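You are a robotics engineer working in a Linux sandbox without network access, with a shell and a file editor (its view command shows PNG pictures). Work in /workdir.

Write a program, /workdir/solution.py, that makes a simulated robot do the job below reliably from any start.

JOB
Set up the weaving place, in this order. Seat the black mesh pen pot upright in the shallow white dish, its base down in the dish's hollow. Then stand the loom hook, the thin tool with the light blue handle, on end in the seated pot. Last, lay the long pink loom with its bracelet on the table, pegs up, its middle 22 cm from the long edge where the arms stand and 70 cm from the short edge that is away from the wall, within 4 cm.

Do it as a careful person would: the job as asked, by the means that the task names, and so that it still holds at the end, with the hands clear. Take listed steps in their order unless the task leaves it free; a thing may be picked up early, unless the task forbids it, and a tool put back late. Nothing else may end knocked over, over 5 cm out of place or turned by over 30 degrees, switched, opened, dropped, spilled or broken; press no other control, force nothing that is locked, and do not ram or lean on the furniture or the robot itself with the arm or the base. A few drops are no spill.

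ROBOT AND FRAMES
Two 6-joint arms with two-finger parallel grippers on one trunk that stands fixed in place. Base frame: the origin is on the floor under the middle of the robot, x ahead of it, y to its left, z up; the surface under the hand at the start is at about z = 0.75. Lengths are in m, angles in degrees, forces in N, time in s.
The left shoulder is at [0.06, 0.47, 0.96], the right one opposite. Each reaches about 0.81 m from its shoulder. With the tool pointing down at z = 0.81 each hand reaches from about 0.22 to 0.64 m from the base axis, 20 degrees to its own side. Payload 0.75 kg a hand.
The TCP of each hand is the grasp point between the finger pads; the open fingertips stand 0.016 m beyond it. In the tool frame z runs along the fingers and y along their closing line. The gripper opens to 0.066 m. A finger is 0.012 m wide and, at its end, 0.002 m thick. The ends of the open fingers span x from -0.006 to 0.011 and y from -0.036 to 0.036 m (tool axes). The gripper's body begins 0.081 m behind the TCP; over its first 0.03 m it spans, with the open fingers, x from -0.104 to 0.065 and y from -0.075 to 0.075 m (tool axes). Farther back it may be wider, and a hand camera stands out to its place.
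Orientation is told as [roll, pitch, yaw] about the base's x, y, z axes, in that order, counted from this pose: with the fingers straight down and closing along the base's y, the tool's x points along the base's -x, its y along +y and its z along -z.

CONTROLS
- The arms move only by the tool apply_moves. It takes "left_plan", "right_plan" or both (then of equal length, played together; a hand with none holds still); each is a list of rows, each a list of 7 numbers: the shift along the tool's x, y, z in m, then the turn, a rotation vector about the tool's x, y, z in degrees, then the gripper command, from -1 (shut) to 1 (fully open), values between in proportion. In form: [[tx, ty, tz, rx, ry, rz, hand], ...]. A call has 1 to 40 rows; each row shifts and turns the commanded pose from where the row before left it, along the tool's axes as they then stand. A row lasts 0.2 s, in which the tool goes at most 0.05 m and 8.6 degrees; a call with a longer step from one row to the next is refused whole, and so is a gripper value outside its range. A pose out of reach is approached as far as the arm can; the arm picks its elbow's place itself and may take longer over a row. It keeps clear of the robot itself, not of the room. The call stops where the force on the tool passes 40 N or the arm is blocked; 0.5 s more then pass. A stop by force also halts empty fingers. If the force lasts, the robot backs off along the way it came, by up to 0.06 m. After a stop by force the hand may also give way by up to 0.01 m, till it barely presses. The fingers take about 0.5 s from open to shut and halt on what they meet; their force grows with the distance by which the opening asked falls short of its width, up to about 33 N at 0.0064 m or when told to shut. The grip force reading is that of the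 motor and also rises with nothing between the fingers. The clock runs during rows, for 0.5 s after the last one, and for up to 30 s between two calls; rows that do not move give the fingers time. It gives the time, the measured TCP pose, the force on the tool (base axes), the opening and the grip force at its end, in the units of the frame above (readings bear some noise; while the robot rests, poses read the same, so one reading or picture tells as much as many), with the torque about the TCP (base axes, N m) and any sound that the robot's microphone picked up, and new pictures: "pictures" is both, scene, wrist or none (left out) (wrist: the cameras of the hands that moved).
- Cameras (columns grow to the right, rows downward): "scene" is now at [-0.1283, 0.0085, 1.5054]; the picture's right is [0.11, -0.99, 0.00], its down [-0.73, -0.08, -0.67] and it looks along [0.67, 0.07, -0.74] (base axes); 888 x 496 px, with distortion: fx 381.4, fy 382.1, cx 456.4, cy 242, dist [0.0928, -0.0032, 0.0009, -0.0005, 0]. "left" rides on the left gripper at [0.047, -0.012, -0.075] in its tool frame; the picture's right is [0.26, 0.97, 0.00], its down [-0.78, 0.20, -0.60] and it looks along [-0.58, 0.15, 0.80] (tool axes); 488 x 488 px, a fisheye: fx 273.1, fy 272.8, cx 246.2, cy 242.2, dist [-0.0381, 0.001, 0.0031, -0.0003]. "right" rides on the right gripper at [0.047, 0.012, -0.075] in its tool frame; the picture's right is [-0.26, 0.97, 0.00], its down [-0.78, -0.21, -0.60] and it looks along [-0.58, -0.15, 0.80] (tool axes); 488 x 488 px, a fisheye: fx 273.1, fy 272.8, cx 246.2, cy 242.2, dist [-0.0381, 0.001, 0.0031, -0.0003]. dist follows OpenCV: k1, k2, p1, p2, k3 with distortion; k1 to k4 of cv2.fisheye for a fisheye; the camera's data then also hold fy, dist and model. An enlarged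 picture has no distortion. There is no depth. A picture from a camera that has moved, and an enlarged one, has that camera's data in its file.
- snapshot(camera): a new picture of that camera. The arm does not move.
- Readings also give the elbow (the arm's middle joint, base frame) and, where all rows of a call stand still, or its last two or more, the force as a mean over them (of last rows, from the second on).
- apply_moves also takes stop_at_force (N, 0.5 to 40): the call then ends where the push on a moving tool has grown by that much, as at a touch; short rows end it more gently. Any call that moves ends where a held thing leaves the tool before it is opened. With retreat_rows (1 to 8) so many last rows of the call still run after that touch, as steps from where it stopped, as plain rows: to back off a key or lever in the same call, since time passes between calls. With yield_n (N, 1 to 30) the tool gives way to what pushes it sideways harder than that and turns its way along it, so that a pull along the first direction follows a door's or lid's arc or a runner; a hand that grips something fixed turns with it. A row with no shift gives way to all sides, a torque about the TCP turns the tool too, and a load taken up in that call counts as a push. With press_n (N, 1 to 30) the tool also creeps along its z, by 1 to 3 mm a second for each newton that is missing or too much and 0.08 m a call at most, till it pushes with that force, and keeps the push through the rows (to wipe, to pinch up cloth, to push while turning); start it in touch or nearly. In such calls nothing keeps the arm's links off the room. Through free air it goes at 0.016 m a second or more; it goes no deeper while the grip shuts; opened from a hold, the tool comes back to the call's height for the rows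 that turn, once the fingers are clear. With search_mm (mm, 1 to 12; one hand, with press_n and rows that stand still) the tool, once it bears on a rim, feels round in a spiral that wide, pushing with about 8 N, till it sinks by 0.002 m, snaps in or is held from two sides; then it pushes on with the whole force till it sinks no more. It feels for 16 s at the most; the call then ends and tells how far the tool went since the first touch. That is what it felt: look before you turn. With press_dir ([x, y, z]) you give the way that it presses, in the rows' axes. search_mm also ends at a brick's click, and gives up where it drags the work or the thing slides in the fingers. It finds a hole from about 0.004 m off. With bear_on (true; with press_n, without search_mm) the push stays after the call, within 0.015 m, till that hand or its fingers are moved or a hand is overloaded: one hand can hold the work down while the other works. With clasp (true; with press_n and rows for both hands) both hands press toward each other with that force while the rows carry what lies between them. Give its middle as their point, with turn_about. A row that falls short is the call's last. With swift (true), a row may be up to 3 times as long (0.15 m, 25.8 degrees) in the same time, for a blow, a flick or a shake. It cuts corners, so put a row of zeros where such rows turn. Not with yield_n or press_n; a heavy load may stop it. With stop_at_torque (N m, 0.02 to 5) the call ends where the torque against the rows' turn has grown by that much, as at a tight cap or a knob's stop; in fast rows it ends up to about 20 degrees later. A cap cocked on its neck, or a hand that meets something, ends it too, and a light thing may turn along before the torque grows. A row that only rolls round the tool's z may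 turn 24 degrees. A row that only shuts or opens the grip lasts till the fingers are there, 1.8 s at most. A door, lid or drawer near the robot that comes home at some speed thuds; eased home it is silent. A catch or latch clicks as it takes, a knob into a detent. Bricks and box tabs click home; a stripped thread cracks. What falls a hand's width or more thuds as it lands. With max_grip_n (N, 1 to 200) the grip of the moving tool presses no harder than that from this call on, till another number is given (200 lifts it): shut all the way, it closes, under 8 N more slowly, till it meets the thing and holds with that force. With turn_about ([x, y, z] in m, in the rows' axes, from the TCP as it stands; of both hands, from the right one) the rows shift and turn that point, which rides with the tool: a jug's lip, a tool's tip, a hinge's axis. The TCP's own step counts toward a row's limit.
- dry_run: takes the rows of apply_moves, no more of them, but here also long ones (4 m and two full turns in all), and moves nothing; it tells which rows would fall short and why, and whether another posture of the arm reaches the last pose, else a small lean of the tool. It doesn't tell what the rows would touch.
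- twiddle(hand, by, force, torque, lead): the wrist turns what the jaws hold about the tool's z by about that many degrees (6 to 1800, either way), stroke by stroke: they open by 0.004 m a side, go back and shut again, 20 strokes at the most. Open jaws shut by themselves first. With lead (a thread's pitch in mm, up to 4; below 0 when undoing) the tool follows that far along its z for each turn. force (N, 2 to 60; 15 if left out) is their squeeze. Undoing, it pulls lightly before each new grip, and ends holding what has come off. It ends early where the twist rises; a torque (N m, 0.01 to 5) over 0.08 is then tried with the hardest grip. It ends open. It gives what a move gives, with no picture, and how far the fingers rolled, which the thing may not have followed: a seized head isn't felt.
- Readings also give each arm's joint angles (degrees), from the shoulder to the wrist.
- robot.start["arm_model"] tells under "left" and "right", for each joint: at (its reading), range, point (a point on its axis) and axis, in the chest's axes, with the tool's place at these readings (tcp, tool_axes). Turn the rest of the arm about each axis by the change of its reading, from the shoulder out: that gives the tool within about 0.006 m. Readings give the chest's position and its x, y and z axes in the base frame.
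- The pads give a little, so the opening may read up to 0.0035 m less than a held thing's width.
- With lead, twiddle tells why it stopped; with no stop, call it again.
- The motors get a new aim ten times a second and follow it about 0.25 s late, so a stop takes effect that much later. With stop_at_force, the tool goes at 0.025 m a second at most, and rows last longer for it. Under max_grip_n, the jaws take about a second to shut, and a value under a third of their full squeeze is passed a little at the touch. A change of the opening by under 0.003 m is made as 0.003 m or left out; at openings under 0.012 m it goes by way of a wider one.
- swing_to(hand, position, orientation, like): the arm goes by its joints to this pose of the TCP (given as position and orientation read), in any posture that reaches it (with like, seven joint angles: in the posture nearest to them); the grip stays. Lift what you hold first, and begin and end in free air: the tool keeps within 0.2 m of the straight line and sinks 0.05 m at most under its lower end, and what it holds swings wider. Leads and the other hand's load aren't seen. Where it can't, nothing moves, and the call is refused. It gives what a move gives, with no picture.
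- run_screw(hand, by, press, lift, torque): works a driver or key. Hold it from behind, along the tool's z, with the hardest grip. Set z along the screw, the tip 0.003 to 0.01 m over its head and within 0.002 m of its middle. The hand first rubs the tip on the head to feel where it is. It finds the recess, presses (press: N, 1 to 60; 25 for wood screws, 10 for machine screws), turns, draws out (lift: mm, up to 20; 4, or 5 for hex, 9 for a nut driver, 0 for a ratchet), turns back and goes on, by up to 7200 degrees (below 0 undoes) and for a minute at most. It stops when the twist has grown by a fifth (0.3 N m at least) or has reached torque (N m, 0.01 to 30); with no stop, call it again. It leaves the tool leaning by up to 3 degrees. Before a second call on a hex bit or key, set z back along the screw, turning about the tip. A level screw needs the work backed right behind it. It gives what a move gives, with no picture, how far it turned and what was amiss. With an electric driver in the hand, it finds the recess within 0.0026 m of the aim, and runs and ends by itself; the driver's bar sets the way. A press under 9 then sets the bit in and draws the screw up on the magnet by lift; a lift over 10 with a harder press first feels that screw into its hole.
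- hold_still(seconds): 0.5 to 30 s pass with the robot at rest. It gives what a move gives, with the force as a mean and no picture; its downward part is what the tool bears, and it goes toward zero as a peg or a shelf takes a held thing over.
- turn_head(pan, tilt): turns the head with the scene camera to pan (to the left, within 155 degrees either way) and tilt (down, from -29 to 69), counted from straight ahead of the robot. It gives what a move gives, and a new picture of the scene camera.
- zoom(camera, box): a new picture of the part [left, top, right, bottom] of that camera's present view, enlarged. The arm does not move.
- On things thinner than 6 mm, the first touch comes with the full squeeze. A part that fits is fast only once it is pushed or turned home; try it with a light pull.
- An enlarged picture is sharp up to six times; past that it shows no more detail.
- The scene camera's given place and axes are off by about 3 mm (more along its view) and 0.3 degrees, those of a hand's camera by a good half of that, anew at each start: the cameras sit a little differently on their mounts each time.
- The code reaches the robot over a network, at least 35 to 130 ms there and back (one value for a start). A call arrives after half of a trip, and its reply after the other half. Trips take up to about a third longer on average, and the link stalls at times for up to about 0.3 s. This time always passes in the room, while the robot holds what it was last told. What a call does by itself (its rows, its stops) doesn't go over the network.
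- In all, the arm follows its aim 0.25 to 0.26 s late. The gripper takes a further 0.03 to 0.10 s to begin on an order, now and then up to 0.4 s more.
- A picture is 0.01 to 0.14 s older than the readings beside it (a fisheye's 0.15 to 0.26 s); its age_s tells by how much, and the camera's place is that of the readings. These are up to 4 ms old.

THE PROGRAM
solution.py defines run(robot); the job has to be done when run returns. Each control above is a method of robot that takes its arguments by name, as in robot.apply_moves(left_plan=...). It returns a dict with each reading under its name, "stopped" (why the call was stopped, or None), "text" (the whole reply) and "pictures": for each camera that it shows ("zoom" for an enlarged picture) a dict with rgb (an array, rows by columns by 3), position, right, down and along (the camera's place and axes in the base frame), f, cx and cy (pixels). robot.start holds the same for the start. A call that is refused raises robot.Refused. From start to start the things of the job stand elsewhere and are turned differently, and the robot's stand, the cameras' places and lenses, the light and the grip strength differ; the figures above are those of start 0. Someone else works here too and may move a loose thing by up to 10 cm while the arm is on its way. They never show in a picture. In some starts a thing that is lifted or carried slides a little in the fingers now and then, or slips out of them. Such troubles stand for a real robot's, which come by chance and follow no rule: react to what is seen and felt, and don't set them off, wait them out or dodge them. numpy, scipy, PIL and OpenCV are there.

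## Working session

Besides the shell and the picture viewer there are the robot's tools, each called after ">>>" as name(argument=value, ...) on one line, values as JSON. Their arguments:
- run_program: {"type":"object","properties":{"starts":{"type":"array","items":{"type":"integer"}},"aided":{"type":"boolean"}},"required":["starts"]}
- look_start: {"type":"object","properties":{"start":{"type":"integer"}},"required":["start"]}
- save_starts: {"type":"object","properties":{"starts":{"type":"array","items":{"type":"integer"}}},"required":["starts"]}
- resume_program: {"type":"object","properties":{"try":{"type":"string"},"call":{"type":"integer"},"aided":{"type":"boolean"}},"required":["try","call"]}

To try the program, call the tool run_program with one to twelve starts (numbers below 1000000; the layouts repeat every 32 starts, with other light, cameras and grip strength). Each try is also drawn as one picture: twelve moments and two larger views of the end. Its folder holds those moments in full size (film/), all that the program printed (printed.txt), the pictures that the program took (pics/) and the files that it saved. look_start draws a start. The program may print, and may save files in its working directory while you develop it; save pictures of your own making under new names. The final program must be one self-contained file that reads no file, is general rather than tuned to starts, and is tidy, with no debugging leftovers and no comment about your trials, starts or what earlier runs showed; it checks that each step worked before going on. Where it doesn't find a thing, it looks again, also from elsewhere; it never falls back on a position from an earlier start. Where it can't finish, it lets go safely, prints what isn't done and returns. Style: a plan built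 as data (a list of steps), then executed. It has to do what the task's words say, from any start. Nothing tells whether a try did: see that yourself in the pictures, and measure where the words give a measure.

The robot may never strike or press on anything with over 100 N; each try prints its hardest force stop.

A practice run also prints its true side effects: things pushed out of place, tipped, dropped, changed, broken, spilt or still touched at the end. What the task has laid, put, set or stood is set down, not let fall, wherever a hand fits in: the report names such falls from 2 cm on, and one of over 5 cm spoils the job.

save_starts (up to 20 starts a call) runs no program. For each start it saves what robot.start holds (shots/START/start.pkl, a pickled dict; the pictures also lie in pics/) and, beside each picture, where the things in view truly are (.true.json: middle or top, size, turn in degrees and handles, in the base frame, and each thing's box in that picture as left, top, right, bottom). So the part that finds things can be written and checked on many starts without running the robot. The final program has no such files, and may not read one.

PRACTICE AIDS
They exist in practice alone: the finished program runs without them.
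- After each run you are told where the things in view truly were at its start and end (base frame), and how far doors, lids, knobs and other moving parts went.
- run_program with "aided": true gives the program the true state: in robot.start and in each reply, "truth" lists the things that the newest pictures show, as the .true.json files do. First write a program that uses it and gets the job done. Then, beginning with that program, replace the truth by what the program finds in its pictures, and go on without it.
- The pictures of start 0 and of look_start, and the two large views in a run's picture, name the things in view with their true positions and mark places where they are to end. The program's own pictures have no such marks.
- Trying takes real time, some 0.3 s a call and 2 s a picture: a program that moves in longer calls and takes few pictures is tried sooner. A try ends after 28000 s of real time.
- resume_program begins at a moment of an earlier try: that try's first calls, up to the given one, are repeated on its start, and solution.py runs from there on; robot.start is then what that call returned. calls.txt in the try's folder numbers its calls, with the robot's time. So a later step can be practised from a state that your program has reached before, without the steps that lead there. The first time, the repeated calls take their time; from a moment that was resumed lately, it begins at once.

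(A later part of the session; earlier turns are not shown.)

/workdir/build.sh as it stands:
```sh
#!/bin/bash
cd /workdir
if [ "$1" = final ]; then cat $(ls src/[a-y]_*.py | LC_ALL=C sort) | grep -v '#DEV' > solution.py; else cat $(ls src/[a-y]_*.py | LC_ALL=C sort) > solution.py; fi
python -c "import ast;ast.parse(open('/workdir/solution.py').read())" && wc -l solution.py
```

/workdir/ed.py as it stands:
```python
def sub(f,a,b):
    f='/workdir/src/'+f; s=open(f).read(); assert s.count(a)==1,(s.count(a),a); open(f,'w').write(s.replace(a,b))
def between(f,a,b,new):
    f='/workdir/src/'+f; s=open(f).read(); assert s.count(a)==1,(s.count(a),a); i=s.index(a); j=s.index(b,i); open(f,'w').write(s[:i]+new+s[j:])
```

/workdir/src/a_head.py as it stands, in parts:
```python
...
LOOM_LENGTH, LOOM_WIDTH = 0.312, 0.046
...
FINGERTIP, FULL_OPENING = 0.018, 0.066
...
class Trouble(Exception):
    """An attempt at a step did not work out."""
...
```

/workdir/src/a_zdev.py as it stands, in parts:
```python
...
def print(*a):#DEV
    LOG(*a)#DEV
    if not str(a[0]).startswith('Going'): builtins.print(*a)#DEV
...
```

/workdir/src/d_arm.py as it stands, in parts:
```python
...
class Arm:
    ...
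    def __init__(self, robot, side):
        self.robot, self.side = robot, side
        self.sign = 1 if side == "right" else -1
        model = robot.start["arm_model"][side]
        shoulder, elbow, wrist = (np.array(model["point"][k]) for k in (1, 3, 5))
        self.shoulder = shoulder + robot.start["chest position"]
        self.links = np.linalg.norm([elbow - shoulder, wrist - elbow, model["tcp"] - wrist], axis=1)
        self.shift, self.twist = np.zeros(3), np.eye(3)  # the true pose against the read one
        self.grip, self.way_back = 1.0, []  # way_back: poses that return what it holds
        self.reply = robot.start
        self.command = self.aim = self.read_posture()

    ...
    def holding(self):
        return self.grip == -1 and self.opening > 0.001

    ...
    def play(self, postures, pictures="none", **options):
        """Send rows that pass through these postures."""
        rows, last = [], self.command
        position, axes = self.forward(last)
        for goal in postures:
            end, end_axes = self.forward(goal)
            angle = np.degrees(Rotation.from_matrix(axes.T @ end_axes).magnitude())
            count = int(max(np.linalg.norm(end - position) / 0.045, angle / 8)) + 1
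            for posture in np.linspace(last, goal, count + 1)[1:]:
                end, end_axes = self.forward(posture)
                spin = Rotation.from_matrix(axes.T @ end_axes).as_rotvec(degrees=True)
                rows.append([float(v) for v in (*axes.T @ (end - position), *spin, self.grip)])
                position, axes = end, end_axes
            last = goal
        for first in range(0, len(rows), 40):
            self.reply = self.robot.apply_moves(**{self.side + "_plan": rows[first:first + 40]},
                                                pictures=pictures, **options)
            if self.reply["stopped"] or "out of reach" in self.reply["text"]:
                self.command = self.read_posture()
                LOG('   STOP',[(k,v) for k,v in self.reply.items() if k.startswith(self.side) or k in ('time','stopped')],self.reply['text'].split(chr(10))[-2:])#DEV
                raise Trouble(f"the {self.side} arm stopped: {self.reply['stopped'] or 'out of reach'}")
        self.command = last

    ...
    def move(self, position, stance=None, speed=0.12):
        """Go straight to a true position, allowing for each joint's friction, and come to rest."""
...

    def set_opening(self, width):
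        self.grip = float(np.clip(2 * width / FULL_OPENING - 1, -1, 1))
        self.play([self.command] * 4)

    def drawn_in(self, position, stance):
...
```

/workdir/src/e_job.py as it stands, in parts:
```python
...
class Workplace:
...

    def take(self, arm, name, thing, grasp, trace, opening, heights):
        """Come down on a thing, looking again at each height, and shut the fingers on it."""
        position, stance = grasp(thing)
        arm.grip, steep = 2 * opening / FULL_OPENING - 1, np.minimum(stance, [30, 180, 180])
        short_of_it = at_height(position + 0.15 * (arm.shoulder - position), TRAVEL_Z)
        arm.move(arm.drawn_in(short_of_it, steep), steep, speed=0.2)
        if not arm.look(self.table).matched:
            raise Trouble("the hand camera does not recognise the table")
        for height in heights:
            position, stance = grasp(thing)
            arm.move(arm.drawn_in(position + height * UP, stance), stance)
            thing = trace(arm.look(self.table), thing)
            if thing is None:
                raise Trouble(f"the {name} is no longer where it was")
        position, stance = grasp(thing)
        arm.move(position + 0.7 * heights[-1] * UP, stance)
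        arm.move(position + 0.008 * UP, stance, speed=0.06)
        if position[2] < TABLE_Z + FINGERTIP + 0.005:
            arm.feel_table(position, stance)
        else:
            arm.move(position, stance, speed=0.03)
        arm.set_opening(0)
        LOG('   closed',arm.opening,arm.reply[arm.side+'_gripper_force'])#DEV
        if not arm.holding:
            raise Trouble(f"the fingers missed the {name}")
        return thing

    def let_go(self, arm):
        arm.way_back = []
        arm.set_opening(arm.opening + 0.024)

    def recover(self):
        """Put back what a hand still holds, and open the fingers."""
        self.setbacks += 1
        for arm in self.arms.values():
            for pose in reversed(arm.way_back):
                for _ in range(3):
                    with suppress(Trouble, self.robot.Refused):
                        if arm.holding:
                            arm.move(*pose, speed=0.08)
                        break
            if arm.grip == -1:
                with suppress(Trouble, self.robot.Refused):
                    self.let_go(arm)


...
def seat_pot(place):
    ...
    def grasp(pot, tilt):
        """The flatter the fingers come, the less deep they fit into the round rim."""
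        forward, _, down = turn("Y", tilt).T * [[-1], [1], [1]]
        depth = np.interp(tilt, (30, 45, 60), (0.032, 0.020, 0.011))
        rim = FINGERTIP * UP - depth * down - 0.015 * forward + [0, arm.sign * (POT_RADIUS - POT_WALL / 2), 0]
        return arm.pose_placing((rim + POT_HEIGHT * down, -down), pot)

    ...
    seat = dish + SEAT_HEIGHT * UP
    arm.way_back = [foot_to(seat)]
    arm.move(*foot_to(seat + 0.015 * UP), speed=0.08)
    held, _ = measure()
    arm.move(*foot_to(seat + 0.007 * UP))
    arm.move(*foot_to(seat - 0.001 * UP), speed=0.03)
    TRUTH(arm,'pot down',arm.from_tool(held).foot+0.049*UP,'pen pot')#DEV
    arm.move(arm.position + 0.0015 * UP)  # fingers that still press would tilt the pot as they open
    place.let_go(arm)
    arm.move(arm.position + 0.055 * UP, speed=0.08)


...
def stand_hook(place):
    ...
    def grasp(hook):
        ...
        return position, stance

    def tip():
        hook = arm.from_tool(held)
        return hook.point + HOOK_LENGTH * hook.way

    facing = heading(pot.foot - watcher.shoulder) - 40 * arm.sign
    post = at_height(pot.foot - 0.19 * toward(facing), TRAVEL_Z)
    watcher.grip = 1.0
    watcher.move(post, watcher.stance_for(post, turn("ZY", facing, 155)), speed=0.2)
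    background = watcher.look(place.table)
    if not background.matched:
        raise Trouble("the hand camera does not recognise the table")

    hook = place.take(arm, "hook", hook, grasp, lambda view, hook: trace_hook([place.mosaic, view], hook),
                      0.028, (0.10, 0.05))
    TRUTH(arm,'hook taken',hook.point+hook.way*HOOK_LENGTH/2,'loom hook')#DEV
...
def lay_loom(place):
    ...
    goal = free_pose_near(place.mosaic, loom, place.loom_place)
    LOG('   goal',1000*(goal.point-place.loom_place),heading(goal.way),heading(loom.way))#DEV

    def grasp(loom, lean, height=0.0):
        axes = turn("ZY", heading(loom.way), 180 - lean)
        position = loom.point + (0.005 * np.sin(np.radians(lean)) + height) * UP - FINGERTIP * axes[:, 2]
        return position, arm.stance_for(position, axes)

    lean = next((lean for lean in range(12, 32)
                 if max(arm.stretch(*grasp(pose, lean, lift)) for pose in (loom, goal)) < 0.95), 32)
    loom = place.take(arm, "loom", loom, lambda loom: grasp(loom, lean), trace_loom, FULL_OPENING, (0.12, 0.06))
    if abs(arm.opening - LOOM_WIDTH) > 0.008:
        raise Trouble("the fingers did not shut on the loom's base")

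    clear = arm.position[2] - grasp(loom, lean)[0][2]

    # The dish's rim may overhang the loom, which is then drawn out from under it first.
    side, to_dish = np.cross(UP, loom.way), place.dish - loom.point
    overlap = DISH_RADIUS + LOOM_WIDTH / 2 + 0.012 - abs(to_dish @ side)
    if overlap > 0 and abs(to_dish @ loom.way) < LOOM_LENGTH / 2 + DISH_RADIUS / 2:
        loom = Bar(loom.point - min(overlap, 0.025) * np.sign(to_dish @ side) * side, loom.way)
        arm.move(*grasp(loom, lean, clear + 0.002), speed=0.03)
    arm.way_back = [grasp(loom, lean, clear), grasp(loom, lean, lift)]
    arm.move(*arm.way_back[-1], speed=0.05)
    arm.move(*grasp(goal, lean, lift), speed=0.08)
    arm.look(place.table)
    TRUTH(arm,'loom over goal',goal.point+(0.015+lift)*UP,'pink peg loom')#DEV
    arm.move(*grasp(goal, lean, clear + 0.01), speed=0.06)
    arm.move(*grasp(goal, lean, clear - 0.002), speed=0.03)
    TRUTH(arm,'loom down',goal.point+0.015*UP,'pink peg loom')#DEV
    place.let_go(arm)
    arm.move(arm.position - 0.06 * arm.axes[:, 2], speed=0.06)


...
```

```bash
cd /workdir && cat > /tmp/e1.py <<'EOF'
exec(open('/workdir/ed.py').read())
sub('d_arm.py',"""        self.grip, self.way_back = 1.0, []  # way_back: poses that return what it holds
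""","""        self.asked_opening, self.shut = FULL_OPENING, False
        self.way_back = []  # poses that return what it holds
""")
sub('d_arm.py',"return self.grip == -1 and self.opening > 0.001","return self.shut and self.opening > self.asked_opening + 0.001")
sub('d_arm.py',"""        rows, last = [], self.command
""","""        rows, last, grip = [], self.command, 2 * self.asked_opening / FULL_OPENING - 1
""")
sub('d_arm.py',"*spin, self.grip)])","*spin, grip)])")
sub('d_arm.py',"""    def set_opening(self, width):
        self.grip = float(np.clip(2 * width / FULL_OPENING - 1, -1, 1))
        self.play([self.command] * 4)
""","""    def shut_fingers(self, to):
        self.asked_opening, self.shut = to, True
        self.play([self.command] * 4)

    def let_go(self):
        self.asked_opening, self.shut, self.way_back = min(self.opening + 0.024, FULL_OPENING), False, []
        self.play([self.command] * 4)
""")
sub('e_job.py',"def take(self, arm, name, thing, grasp, trace, opening, heights):","def take(self, arm, name, thing, grasp, trace, opening, heights, shut_to=0.0):")
sub('e_job.py',"arm.grip, steep = 2 * opening / FULL_OPENING - 1, np.minimum","arm.asked_opening, steep = opening, np.minimum")
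sub('e_job.py',"arm.set_opening(0)","arm.shut_fingers(shut_to)")
sub('e_job.py',"""    def let_go(self, arm):
        arm.way_back = []
        arm.set_opening(arm.opening + 0.024)

""","")
sub('e_job.py',"""            if arm.grip == -1:
                with suppress(Trouble, self.robot.Refused):
                    self.let_go(arm)
""","""            if arm.shut:
                with suppress(Trouble, self.robot.Refused):
                    arm.let_go()
""")
s=open('/workdir/src/e_job.py').read().replace("place.let_go(arm)","arm.let_go()"); open('/workdir/src/e_job.py','w').write(s)
sub('e_job.py',"watcher.grip = 1.0","watcher.asked_opening = FULL_OPENING")
sub('e_job.py',"""    loom = place.take(arm, "loom", loom, lambda loom: grasp(loom, lean), trace_loom, FULL_OPENING, (0.12, 0.06))
    if abs(arm.opening - LOOM_WIDTH) > 0.008:
        raise Trouble("the fingers did not shut on the loom's base")

""","""    # The fingers shut only so far that, should the base slip out, they do not pinch the bracelet.
    loom = place.take(arm, "loom", loom, lambda loom: grasp(loom, lean), trace_loom, FULL_OPENING, (0.12, 0.06),
                      shut_to=LOOM_WIDTH - 0.005)
    if arm.opening > LOOM_WIDTH + 0.008:
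        raise Trouble("the fingers did not shut on the loom's base")
""")
EOF
python /tmp/e1.py && grep -n "grip\b" src/[a-y]_*.py; ls runs | tail -8; grep -h "closed\|STOP" runs/022_start121/log.txt; tail -40 runs/022_start121/log.txt | cut -c1-400
```

```text
src/c_find.py:186:    """The hook lying on the table. Its tip is at the end that the shaft and the dark grip are nearer to."""
src/c_find.py:194:            grip = view.colours(plane(middle, side, np.linspace(-0.004, 0.004, 9), way, np.linspace(0.008, 0.02, 20)))
src/c_find.py:197:            return np.clip(paler / 80, 0, 1) - 4 * np.log(hsv(grip[0])[2].mean() + 1)
src/d_arm.py:151:        rows, last, grip = [], self.command, 2 * self.asked_opening / FULL_OPENING - 1
src/d_arm.py:160:                rows.append([float(v) for v in (*axes.T @ (end - position), *spin, grip)])
021_start128
021_start129
021_start130
021_start131
022_start100
022_start1029
022_start121
022_start126
   closed 0.006 32.9
   closed 0.01 33.2
   STOP [('stopped', 'stopped in row 7 (right hand): the held thing left the tool; the commanded pose is now the measured one'), ('time', 120.0), ('right_position', [0.3922, -0.2932, 0.9314]), ('right_orientation', [-1.0, -0.4, 91.1]), ('right_wrist_force', [-0.4, -0.9, 1.1]), ('right_torque', [-0.02, 0.23, -0.04]), ('right_opening', 0.0), ('right_gripper_force', 25.8), ('right_joint angles', [28.1, 7.3, 0.0, 106.0, -0.2, 65.7, -63.0]), ('right_elbow', [0.146, -0.4238, 1.25]), ("right joints allow a turn about the tool's z of", [230.0, -110.0])] ['head pan, tilt: [-8.0, 54.0]', 'stopped in row 7 (right hand): the held thing left the tool; the commanded pose is now the measured one']
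   closed 0.01 33.1
   closed 0.046 33.2
   STOP [('stopped', 'stopped in row 5 (right hand): the held thing left the tool; the commanded pose is now the measured one'), ('time', 221.6), ('right_position', [0.424, -0.1195, 0.7968]), ('right_orientation', [-4.6, -23.3, 69.1]), ('right_wrist_force', [-3.9, -3.0, -1.4]), ('right_mean force', [-2.28, -0.93, -9.34]), ('right_torque', [0.25, -0.31, -0.11]), ('right_opening', 0.0), ('right_gripper_force', 26.1), ('right_joint angles', [41.4, 31.6, 0.0, 101.3, 15.4, 25.0, -39.5]), ('right_elbow', [0.2159, -0.3331, 1.184]), ("right joints allow a turn about the tool's z of", [210.0, -130.0])] ['heard: pop', 'stopped in row 5 (right hand): the held thing left the tool; the commanded pose is now the measured one']
   closed 0.046 32.8
   move 226.8 right [ 0.432 -0.124  0.99 ] [ 23.1  -6.4 -25.4] err [-0.6  0.4 10.2] [ 1.2 -0.3  0.1] open 0.024
   dish fits [np.float64(0.56), np.float64(0.21), np.float64(0.15)]
   trace_pot [0.53] [0.4  0.64 0.54] [-2.6  0.3  0. ] [ 1.3 -0.6]
   seated? [-2.631  0.299 15.   ] [ 1.266 -0.595]
   TRUTH pot est-true [-1.5  4.5 -0. ] tilt 2 yaw 147.0 [0.763, 0.865]
   standing cover 1.0 [ 0.033 -0.     0.004] [-0.346  0.281  0.895]
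   trace_loom 173 0 0
   laid? [ 0.433 -0.112  0.75 ] [ 0.569 -0.034  0.75 ] 57.597
Going to lay the loom in its place.
   goal [0. 0. 0.] 49.597 57.597
   move 237.2 right [ 0.373 -0.172  0.99 ] [ 25.9  -4.2 -19. ] err [ 1.8 -0.4 -0. ] [-0.1  0.  -0.5] open 0.066
   look right True [ 1.898 -9.319  1.558] [-2.841 -0.064  4.936]
   move 240.7 right [ 0.429 -0.119  0.888] [ 26.   -2.2 -17. ] err [0.7 0.6 0.1] [-0.1 -0.6 -0.2] open 0.066
   look right True [ 1.293 -2.741  1.34 ] [-4.539 -0.098  3.652]
   trace_loom 176 0 0
   move 243.6 right [ 0.428 -0.119  0.828] [ 26.2  -3.6 -18.3] err [0.7 0.1 0.5] [-0.1 -0.1 -0.4] open 0.066
   look right True [ 1.407 -7.673  0.544] [-3.31   0.126  4.571]
   trace_loom 191 0 0
   move 246.1 right [ 0.429 -0.119  0.81 ] [ 26.   -4.8 -19.4] err [1.7 0.7 0.3] [-0.1  0.2 -0.5] open 0.066
   move 247.7 right [ 0.429 -0.119  0.776] [ 26.   -4.8 -19.4] err [ 1.  -0.4  0.4] [-0.2  0.  -0. ] open 0.066
   move 249.1 right [ 0.429 -0.119  0.766] [ 26.   -4.8 -19.4] err [ 0.6 -0.   1.9] [-0.1  0.2  0.2] open 0.066
   touched -0.11 [3.9, 1.77, 8.32]
   move 250.3 right [ 0.429 -0.119  0.77 ] [ 26.   -4.8 -19.4] err [-0.4 -0.3 -0.8] [-0.1 -0.2 -0.3] open 0.066
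   closed 0.046 32.8
   move 253.4 right [ 0.429 -0.119  0.798] [ 26.   -4.8 -19.4] err [-0.6 -0.7 -3.3] [-0.5  0.   0.1] open 0.046
   move 256.7 right [ 0.563 -0.04   0.798] [ 26.5  -2.1 -13.8] err [-1.1 -1.6 -4.2] [-0.5 -0.1  0.1] open 0.046
   look right True [  2.256 -10.348   0.698] [-2.346 -0.014  5.102]
   TRUTH loom over goal est-true [3.8 9.1 5. ] tilt 2 yaw -38.0 [0.773, 0.806]
   move 259.4 right [ 0.563 -0.04   0.78 ] [ 26.8  -0.1 -12.1] err [ 0.8  0.9 -0.6] [ 0.1 -0.2 -0. ] open 0.046
   move 260.8 right [ 0.563 -0.04   0.768] [ 26.8  -0.1 -12.1] err [0.1 0.7 2.9] [ 0.3 -0.1 -0.1] open 0.046
   TRUTH loom down est-true [0.8 8.1 0. ] tilt 0 yaw -40.0 [0.75, 0.78]
   move 264.7 right [ 0.546 -0.061  0.822] [ 26.8  -0.1 -12.1] err [ 1.2 -0.4  1.2] [ 0.1  0.  -0.3] open 0.066
   move 268.1 right [ 0.528 -0.077  0.99 ] [ 26.8  -0.1 -12.1] err [-0.4 -0.1 -0.2] [-0.1  0.1  0.2] open 0.066
   dish fits [np.float64(0.57), np.float64(0.19), np.float64(0.15)]
   trace_pot [0.61] [0.57 0.69 0.56] [-2.9 -0.2 -0. ] [2.  0.3]
   seated? [-2.907 -0.159 15.   ] [2.029 0.314]
   TRUTH pot est-true [-1.3  4.7 -0. ] tilt 2 yaw 147.0 [0.763, 0.865]
   standing cover 1.0 [0.033 0.    0.004] [-0.357  0.288  0.889]
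   trace_loom 287 0 0
   laid? [ 0.571 -0.032  0.75 ] [ 0.569 -0.034  0.75 ] 49.753
```

```bash
cd /workdir && python - <<'EOF'
import glob,re,collections
C=collections.Counter(); ex={}
for f in sorted(glob.glob('runs/0[12]*_start*/log.txt')):
    L=open(f).read().split('\n')
    for i,l in enumerate(L):
        m=re.search(r'move .* open ([\d.]+)',l)
        if m and float(m.group(1))<0.02:
            C[m.group(1)]+=1; ex.setdefault(m.group(1),[]).append((f,i))
print(sorted(C.items()))
for k in ('0.0','0.001','0.002','0.003'):
    print(k,ex.get(k,[])[:20])
EOF
```

```text
[('0.002', 6), ('0.003', 48), ('0.004', 56), ('0.005', 41), ('0.006', 95), ('0.007', 63), ('0.008', 15), ('0.01', 256), ('0.011', 470), ('0.012', 11)]
0.0 []
0.001 []
0.002 [('runs/012_start4/log.txt', 15), ('runs/012_start4/log.txt', 21), ('runs/012_start4/log.txt', 22), ('runs/012_start4/log.txt', 29), ('runs/012_start4/log.txt', 34), ('runs/012_start4/log.txt', 35)]
0.003 [('runs/012_start0/log.txt', 15), ('runs/012_start0/log.txt', 20), ('runs/012_start0/log.txt', 21), ('runs/012_start0/log.txt', 28), ('runs/012_start0/log.txt', 33), ('runs/012_start0/log.txt', 34), ('runs/012_start7/log.txt', 28), ('runs/012_start7/log.txt', 33), ('runs/012_start7/log.txt', 34), ('runs/012_start7/log.txt', 41), ('runs/012_start7/log.txt', 46), ('runs/012_start7/log.txt', 47), ('runs/013_start1/log.txt', 28), ('runs/013_start1/log.txt', 33), ('runs/013_start1/log.txt', 34), ('runs/013_start1/log.txt', 41), ('runs/013_start1/log.txt', 47), ('runs/013_start1/log.txt', 48), ('runs/013_start1/log.txt', 186), ('runs/013_start1/log.txt', 191)]
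```

```bash
cd /workdir && cat > /tmp/e2.py <<'EOF'
exec(open('/workdir/ed.py').read())
sub('e_job.py',"""    lean = next((lean for lean in range(12, 32)
""","""    def bring(pose, height, speed):
        arm.move(*grasp(pose, lean, height), speed=speed)
        if not arm.holding:
            raise Trouble("the loom slipped out of the fingers")

    lean = next((lean for lean in range(12, 32)
""")
sub('e_job.py',"arm.move(*grasp(loom, lean, clear + 0.002), speed=0.03)","bring(loom, clear + 0.002, 0.03)")
sub('e_job.py',"""    arm.move(*arm.way_back[-1], speed=0.05)
    arm.move(*grasp(goal, lean, lift), speed=0.08)
""","""    bring(loom, lift, 0.05)
    bring(goal, lift, 0.08)
""")
sub('e_job.py',"arm.move(*grasp(goal, lean, clear + 0.01), speed=0.06)","bring(goal, clear + 0.01, 0.06)")
sub('e_job.py',"arm.move(*grasp(goal, lean, clear - 0.002), speed=0.03)","bring(goal, clear - 0.002, 0.03)")
EOF
python /tmp/e2.py && ./build.sh && sed -n '/^def lay_loom/,/^# ------/p' src/e_job.py
```

```text
1240 solution.py
def lay_loom(place):
    """Take the loom across the middle of its base and carry it low to its place."""
    arm, lift = place.nearer_arm(place.loom.point), 0.03
    loom = Bar(place.loom.point, place.loom.way * np.sign(place.loom.way @ (place.loom.point - arm.shoulder)))
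    goal = free_pose_near(place.mosaic, loom, place.loom_place)
    LOG('   goal',1000*(goal.point-place.loom_place),heading(goal.way),heading(loom.way))#DEV

    def grasp(loom, lean, height=0.0):
        axes = turn("ZY", heading(loom.way), 180 - lean)
        position = loom.point + (0.005 * np.sin(np.radians(lean)) + height) * UP - FINGERTIP * axes[:, 2]
        return position, arm.stance_for(position, axes)

    def bring(pose, height, speed):
        arm.move(*grasp(pose, lean, height), speed=speed)
        if not arm.holding:
            raise Trouble("the loom slipped out of the fingers")

    lean = next((lean for lean in range(12, 32)
                 if max(arm.stretch(*grasp(pose, lean, lift)) for pose in (loom, goal)) < 0.95), 32)
    # The fingers shut only so far that, should the base slip out, they do not pinch the bracelet.
    loom = place.take(arm, "loom", loom, lambda loom: grasp(loom, lean), trace_loom, FULL_OPENING, (0.12, 0.06),
                      shut_to=LOOM_WIDTH - 0.005)
    if arm.opening > LOOM_WIDTH + 0.008:
        raise Trouble("the fingers did not shut on the loom's base")
    clear = arm.position[2] - grasp(loom, lean)[0][2]

    # The dish's rim may overhang the loom, which is then drawn out from under it first.
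    side, to_dish = np.cross(UP, loom.way), place.dish - loom.point
    overlap = DISH_RADIUS + LOOM_WIDTH / 2 + 0.012 - abs(to_dish @ side)
    if overlap > 0 and abs(to_dish @ loom.way) < LOOM_LENGTH / 2 + DISH_RADIUS / 2:
        loom = Bar(loom.point - min(overlap, 0.025) * np.sign(to_dish @ side) * side, loom.way)
        bring(loom, clear + 0.002, 0.03)
    arm.way_back = [grasp(loom, lean, clear), grasp(loom, lean, lift)]
    bring(loom, lift, 0.05)
    bring(goal, lift, 0.08)
    arm.look(place.table)
    TRUTH(arm,'loom over goal',goal.point+(0.015+lift)*UP,'pink peg loom')#DEV
    bring(goal, clear + 0.01, 0.06)
    bring(goal, clear - 0.002, 0.03)
    TRUTH(arm,'loom down',goal.point+0.015*UP,'pink peg loom')#DEV
    arm.let_go()
    arm.move(arm.position - 0.06 * arm.axes[:, 2], speed=0.06)


# ---------------------------------------------------------------- the plan
```

>>> run_program(starts=[121,5,14,23], aided=true)

```text
start 121: the program ran to its end; ended at 299 s after 244 calls; force stops 0; side effects: none; picture: runs/023_start121/film.png
truly, at the start (base frame, m): pen pot middle [0.656, 0.089, 0.799], turned 170.0 degrees; dish top [0.41, 0.025, 0.758], turned -90.0 degrees; loom hook middle [0.39, -0.352, 0.756], turned -90.0 degrees; pot top [0.656, 0.089, 0.754], turned 170.0 degrees; pink peg loom middle [0.42, -0.118, 0.765], turned -27.0 degrees; craft table top [0.63, -0.19, 0.75], turned -90.0 degrees; starburst bracelet middle [0.42, -0.12, 0.774], turned -27.0 degrees; bead scale tare button middle [0.586, 0.59, 0.769], slid to -0.0 (shut 0.0, open 0.002); bead scale middle [0.5, 0.535, 0.759], turned 90.0 degrees; bead dish middle [0.41, 0.025, 0.762], turned -90.0 degrees; clear bead box middle [0.525, -0.295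, 0.76], turned -80.0 degrees; dial middle [0.71, 0.59, 0.798], turned to 0.0 degrees (shut 0.0, open 355.0); kitchen timer middle [0.71, 0.59, 0.767], turned 90.0 degrees; rubber band middle [0.375, 0.102, 0.751]; rubber band middle [0.378, 0.124, 0.751]; rubber band middle [0.404, 0.124, 0.751]
truly, at the end (base frame, m): pen pot middle [0.414, 0.023, 0.814], turned 142.0 degrees; dish top [0.414, 0.023, 0.758], turned -90.0 degrees; loom hook middle [0.416, 0.03, 0.828], turned -59.0 degrees; pot top [0.415, 0.023, 0.769], turned 142.0 degrees; pink peg loom middle [0.568, -0.042, 0.765], turned -38.0 degrees; craft table top [0.63, -0.19, 0.75], turned -90.0 degrees; pencil middle [0.38, -0.53, 0.753], turned 180.0 degrees; bead bowl middle [0.435, 0.36, 0.773], turned -90.0 degrees; clay pendant middle [0.438, -0.524, 0.753], turned -30.0 degrees; clay pendant middle [0.42, -0.604, 0.753], turned -130.0 degrees; felt dauber middle [0.515, -0.49, 0.782], turned -90.0 degrees; bead scale middle [0.5, 0.535, 0.759], turned 90.0 degrees; gel pot lid middle [0.425, -0.675, 0.775], turned 90.0 degrees; pot of glazing gel middle [0.425, -0.675, 0.763], turned 90.0 degrees; blue lid middle [0.585, 0.385, 0.813], turned -90.0 degrees; rubber band middle [0.377, 0.217, 0.751]
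truly, parts that move: bead scale tare button slides from 0 (shut) to 2 (open) mm: -0 at the start, -0 to -0 on the way, -0 at the end; dial turns from 0 (shut) to 355 (open) degrees: 0 at the start, 0 to 0 on the way, 0 at the end; clear key slides from 0 (shut) to 2 (open) mm: -0 at the start, -0 to -0 on the way, -0 at the end; count key slides from 0 (shut) to 2 (open) mm: -0 at the start, -0 to -0 on the way, -0 at the end; ink pad lid turns from 0 (shut) to 180 (open) degrees: 180 at the start, 180 to 180 on the way, 180 at the end
Trouble: the right arm stopped: stopped in row 5 (right hand): the held thing left the tool; the commanded pose is now the measured one
Trouble: the right arm stopped: stopped in row 5 (right hand): the held thing left the tool; the commanded pose is now the measured one

start 5: the program ran to its end; ended at 182 s after 147 calls; force stops 0; side effects: none; picture: runs/023_start5/film.png
truly, at the start (base frame, m): pen pot middle [0.512, 0.043, 0.799], turned 87.0 degrees; dish top [0.36, -0.025, 0.758], turned -90.0 degrees; loom hook middle [0.34, -0.402, 0.756], turned -90.0 degrees; pot top [0.512, 0.043, 0.754], turned 87.0 degrees; pink peg loom middle [0.37, -0.168, 0.765], turned -27.0 degrees; craft table top [0.58, -0.24, 0.75], turned -90.0 degrees; starburst bracelet middle [0.37, -0.17, 0.774], turned -27.0 degrees; bead scale middle [0.45, 0.485, 0.759], turned 90.0 degrees; bead scale tare button middle [0.536, 0.54, 0.769], slid to -0.0 (shut 0.0, open 0.002); clear bead box middle [0.475, -0.345, 0.76], turned -80.0 degrees; bead dish middle [0.36, -0.025, 0.762], turned -90.0 degrees; dial middle [0.66, 0.54, 0.798], turned to 0.0 degrees (shut 0.0, open 355.0); kitchen timer middle [0.66,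 0.54, 0.767], turned 90.0 degrees; blue lid middle [0.535, 0.335, 0.813], turned -90.0 degrees; bead box lid middle [0.614, -0.32, 0.759], turned to 186.0 degrees (shut 0.0, open 186.0); bead bowl middle [0.385, 0.31, 0.773], turned -90.0 degrees
truly, at the end (base frame, m): pen pot middle [0.36, -0.027, 0.814], turned 58.0 degrees; dish top [0.361, -0.027, 0.758], turned -90.0 degrees; loom hook middle [0.355, -0.032, 0.828], turned 13.0 degrees; pot top [0.363, -0.027, 0.769], turned 58.0 degrees; pink peg loom middle [0.515, -0.089, 0.765], turned -36.0 degrees; craft table top [0.58, -0.24, 0.75], turned -90.0 degrees; pencil middle [0.33, -0.58, 0.753], turned 180.0 degrees; clay pendant middle [0.388, -0.574, 0.753], turned -30.0 degrees; bead scale middle [0.45, 0.485, 0.759], turned 90.0 degrees; felt dauber middle [0.465, -0.54, 0.782], turned -90.0 degrees; bead bowl middle [0.385, 0.31, 0.773], turned -90.0 degrees; clay pendant middle [0.37, -0.654, 0.753], turned -130.0 degrees; letter bead middle [0.403, -0.28, 0.762], turned -88.0 degrees; letter bead middle [0.41, -0.282, 0.761], turned -85.0 degrees; letter bead middle [0.4, -0.273, 0.761], turned -83.0 degrees; blue lid middle [0.535, 0.335, 0.813], turned -90.0 degrees
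truly, parts that move: bead scale tare button slides from 0 (shut) to 2 (open) mm: -0 at the start, -0 to -0 on the way, -0 at the end; dial turns from 0 (shut) to 355 (open) degrees: 0 at the start, 0 to 0 on the way, 0 at the end; bead box lid turns from 0 (shut) to 186 (open) degrees: 186 at the start, 186 to 186 on the way, 186 at the end; clear key slides from 0 (shut) to 2 (open) mm: -0 at the start, -0 to -0 on the way, -0 at the end; count key slides from 0 (shut) to 2 (open) mm: -0 at the start, -0 to -0 on the way, -0 at the end

start 14: the program ran to its end; ended at 173 s after 145 calls; force stops 0; side effects: none; picture: runs/023_start14/film.png
truly, at the start (base frame, m): pen pot middle [0.485, -0.086, 0.799], turned 40.0 degrees; dish top [0.31, 0.025, 0.758], turned -90.0 degrees; loom hook middle [0.271, -0.356, 0.756], turned -97.0 degrees; pot top [0.485, -0.086, 0.754], turned 40.0 degrees; pink peg loom middle [0.32, -0.118, 0.765], turned -27.0 degrees; craft table top [0.53, -0.19, 0.75], turned -90.0 degrees; bead dish middle [0.31, 0.025, 0.762], turned -90.0 degrees; count key middle [0.384, 0.148, 0.78], slid to -0.0 (shut 0.0, open 0.002); rubber band middle [0.304, 0.102, 0.751]; clear key middle [0.386, 0.18, 0.78], slid to -0.0 (shut 0.0, open 0.002); band counter middle [0.37, 0.16, 0.764], turned 90.0 degrees; rubber band middle [0.304, 0.124, 0.751]; rubber band middle [0.275, 0.102, 0.751]; letter bead middle [0.409, -0.368, 0.755], turned -164.0 degrees; letter bead middle [0.417, -0.367, 0.755], turned 98.0 degrees; starburst bracelet middle [0.32, -0.12, 0.774], turned -27.0 degrees
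truly, at the end (base frame, m): pen pot middle [0.31, 0.025, 0.814], turned 64.0 degrees; dish top [0.31, 0.025, 0.758], turned -90.0 degrees; loom hook middle [0.307, 0.029, 0.828], turned -50.0 degrees; pot top [0.311, 0.026, 0.769], turned 64.0 degrees; pink peg loom middle [0.471, -0.043, 0.765], turned -39.0 degrees; craft table top [0.53, -0.19, 0.75], turned -90.0 degrees; pencil middle [0.28, -0.53, 0.753], turned 180.0 degrees; felt dauber middle [0.415, -0.49, 0.782], turned -90.0 degrees; clay pendant middle [0.338, -0.524, 0.753], turned -30.0 degrees; bead bowl middle [0.335, 0.36, 0.773], turned -90.0 degrees; bead scale middle [0.4, 0.535, 0.759], turned 90.0 degrees; blue lid middle [0.485, 0.385, 0.813], turned -90.0 degrees; clay pendant middle [0.32, -0.604, 0.753], turned -130.0 degrees; gel pot lid middle [0.325, -0.675, 0.775], turned 90.0 degrees; tub of blue beads middle [0.485, 0.385, 0.783], turned -90.0 degrees; loom band middle [0.375, -0.292, 0.754], turned -81.0 degrees
truly, parts that move: count key slides from 0 (shut) to 2 (open) mm: -0 at the start, -0 to -0 on the way, -0 at the end; clear key slides from 0 (shut) to 2 (open) mm: -0 at the start, -0 to -0 on the way, -0 at the end

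start 23: the program ran to its end; ended at 176 s after 146 calls; force stops 0; side effects: none; picture: runs/023_start23/film.png
truly, at the start (base frame, m): pen pot middle [0.482, 0.058, 0.799], turned -88.0 degrees; dish top [0.31, 0.025, 0.758], turned -90.0 degrees; loom hook middle [0.29, -0.352, 0.756], turned -90.0 degrees; pot top [0.482, 0.058, 0.754], turned -88.0 degrees; pink peg loom middle [0.32, -0.118, 0.765], turned -27.0 degrees; craft table top [0.53, -0.19, 0.75], turned -90.0 degrees; letter bead middle [0.354, -0.211, 0.761], turned -65.0 degrees; letter bead middle [0.359, -0.224, 0.762], turned 0.0 degrees; letter bead middle [0.348, -0.215, 0.761], turned 116.0 degrees; starburst bracelet middle [0.32, -0.12, 0.774], turned -27.0 degrees; letter bead middle [0.35, -0.223, 0.761], turned -83.0 degrees; loom band middle [0.432, -0.204, 0.766], turned -71.0 degrees; letter bead middle [0.352, -0.238, 0.762], turned 97.0 degrees; loom band middle [0.387, -0.211, 0.756], turned -82.0 degrees; loom band middle [0.371, -0.256, 0.764], turned -101.0 degrees; loom band middle [0.391, -0.215, 0.756], turned -80.0 degrees
truly, at the end (base frame, m): pen pot middle [0.31, 0.025, 0.814], turned -108.0 degrees; dish top [0.31, 0.025, 0.758], turned -90.0 degrees; loom hook middle [0.308, 0.031, 0.828], turned -45.0 degrees; pot top [0.31, 0.024, 0.769], turned -108.0 degrees; pink peg loom middle [0.469, -0.043, 0.765], turned -37.0 degrees; craft table top [0.53, -0.19, 0.75], turned -90.0 degrees; pencil middle [0.28, -0.53, 0.753], turned 180.0 degrees; felt dauber middle [0.415, -0.49, 0.782], turned -90.0 degrees; clay pendant middle [0.338, -0.524, 0.753], turned -30.0 degrees; bead bowl middle [0.335, 0.36, 0.773], turned -90.0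 degrees; bead scale middle [0.4, 0.535, 0.759], turned 90.0 degrees; blue lid middle [0.485, 0.385, 0.813], turned -90.0 degrees; clay pendant middle [0.32, -0.604, 0.753], turned -130.0 degrees; gel pot lid middle [0.325, -0.675, 0.775], turned 90.0 degrees; tub of blue beads middle [0.485, 0.385, 0.783], turned -90.0 degrees; red lid middle [0.49, 0.3, 0.813], turned -90.0 degrees
truly, parts that move: count key slides from 0 (shut) to 2 (open) mm: -0 at the start, -0 to -0 on the way, -0 at the end; clear key slides from 0 (shut) to 2 (open) mm: -0 at the start, -0 to -0 on the way, -0 at the end; ink pad lid turns from 0 (shut) to 180 (open) degrees: 180 at the start, 180 to 180 on the way, 180 at the end
```

```bash
cd /workdir && grep -h "closed\|STOP\|Trouble\|Going" runs/023_start*/log.txt | cut -c1-330; tail -22 runs/023_start121/log.txt | cut -c1-200
```

```text
Going to seat the pen pot in the dish.
   closed 0.008 33.3
Going to seat the pen pot in the dish.
   closed 0.005 33.2
Going to stand the loom hook in the pot.
   closed 0.01 32.7
Going to lay the loom in its place.
   closed 0.046 25.9
   STOP [('stopped', 'stopped in row 5 (right hand): the held thing left the tool; the commanded pose is now the measured one'), ('time', 211.0), ('right_position', [0.4259, -0.1191, 0.7967]), ('right_orientation', [-4.8, -23.4, 67.9]), ('right_wrist_force', [0.9, 1.9, 0.1]), ('right_mean force', [9.12, 6.9, -8.66]), ('right_tor
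Trouble: the right arm stopped: stopped in row 5 (right hand): the held thing left the tool; the commanded pose is now the measured one
Going to lay the loom in its place.
   closed 0.046 25.8
   STOP [('stopped', 'stopped in row 5 (right hand): the held thing left the tool; the commanded pose is now the measured one'), ('time', 245.4), ('right_position', [0.4274, -0.1209, 0.7956]), ('right_orientation', [-4.6, -25.0, 69.8]), ('right_wrist_force', [3.1, 1.3, 0.2]), ('right_mean force', [-2.94, -1.66, -10.04]), ('right
Trouble: the right arm stopped: stopped in row 5 (right hand): the held thing left the tool; the commanded pose is now the measured one
Going to lay the loom in its place.
   closed 0.046 26.1
Going to seat the pen pot in the dish.
   closed 0.005 22.1
Going to stand the loom hook in the pot.
   closed 0.011 22.5
Going to lay the loom in its place.
   closed 0.046 17.5
Going to seat the pen pot in the dish.
   closed 0.005 33.2
Going to stand the loom hook in the pot.
   closed 0.01 32.9
Going to lay the loom in its place.
   closed 0.046 32.0
Going to seat the pen pot in the dish.
   closed 0.005 25.7
Going to stand the loom hook in the pot.
   closed 0.011 25.8
Going to lay the loom in its place.
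   closed 0.046 26.2
   move 271.9 right [ 0.432 -0.125  0.776] [ 24.5  -7.8 -26.4] err [ 0.6 -0.1  0.4] [ 0.1  0.  -0.1] open 0.064
   move 273.3 right [ 0.432 -0.125  0.766] [ 24.5  -7.8 -26.4] err [-0.1  0.1  1.8] [ 0.  -0.3 -0.2] open 0.065
   touched -0.227 [-7.36, -7.74, 9.4]
   move 274.5 right [ 0.432 -0.125  0.77 ] [ 24.5  -7.8 -26.4] err [-0.7  0.6 -1.2] [-0.2 -0.1 -0.1] open 0.064
   closed 0.046 26.1
   move 277.5 right [ 0.437 -0.128  0.771] [ 24.4  -8.2 -27.1] err [ 0.8 -0.1  1. ] [ 0.1  0.1 -0.2] open 0.046
   move 279.1 right [ 0.437 -0.128  0.798] [ 24.4  -8.2 -27.1] err [-0.2 -0.4 -2.5] [-0.4  0.1 -0. ] open 0.046
   move 282.3 right [ 0.563 -0.041  0.798] [ 26.   -2.7 -15.6] err [-2.5 -0.5 -3.9] [-0.5  0.2  0.1] open 0.046
   look right True [ 2.838 -9.246  1.781] [-2.703 -0.36   4.979]
   TRUTH loom over goal est-true [ 6.5  9.5 11. ] tilt 2 yaw -36.0 [0.766, 0.802]
   move 285.0 right [ 0.563 -0.041  0.779] [ 26.5  -0.9 -14. ] err [-1.5 -0.  -2. ] [-0.2 -0.2 -0.1] open 0.046
   move 286.4 right [ 0.563 -0.041  0.767] [ 26.5  -0.9 -14. ] err [0.7 1.8 7.8] [ 0.6 -0.3 -0.1] open 0.046
   TRUTH loom down est-true [0.5 7.5 0. ] tilt 0 yaw -38.0 [0.75, 0.78]
   move 289.9 right [ 0.547 -0.061  0.824] [ 26.5  -0.9 -14. ] err [ 1.  -0.5  1.2] [-0.1 -0.1 -0.4] open 0.066
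   move 293.1 right [ 0.529 -0.077  0.99 ] [ 26.5  -0.9 -14. ] err [-1.1 -0.  -0.7] [ 0.1 -0.1 -0. ] open 0.066
   dish fits [np.float64(0.6), np.float64(0.19), np.float64(0.14)]
   trace_pot [0.56] [0.5  0.67 0.5 ] [-1.   0.6 -0. ] [-0.4 -0.3]
   seated? [-1.006  0.617 15.   ] [-0.373 -0.293]
   TRUTH pot est-true [-1.2  4.8 -0. ] tilt 0 yaw 142.0 [0.765, 0.863]
   standing cover 1.0 [ 0.033 -0.     0.004] [-0.389  0.276  0.879]
   trace_loom 287 0 0
   laid? [ 0.569 -0.033  0.75 ] [ 0.568 -0.034  0.75 ] 52.302
```

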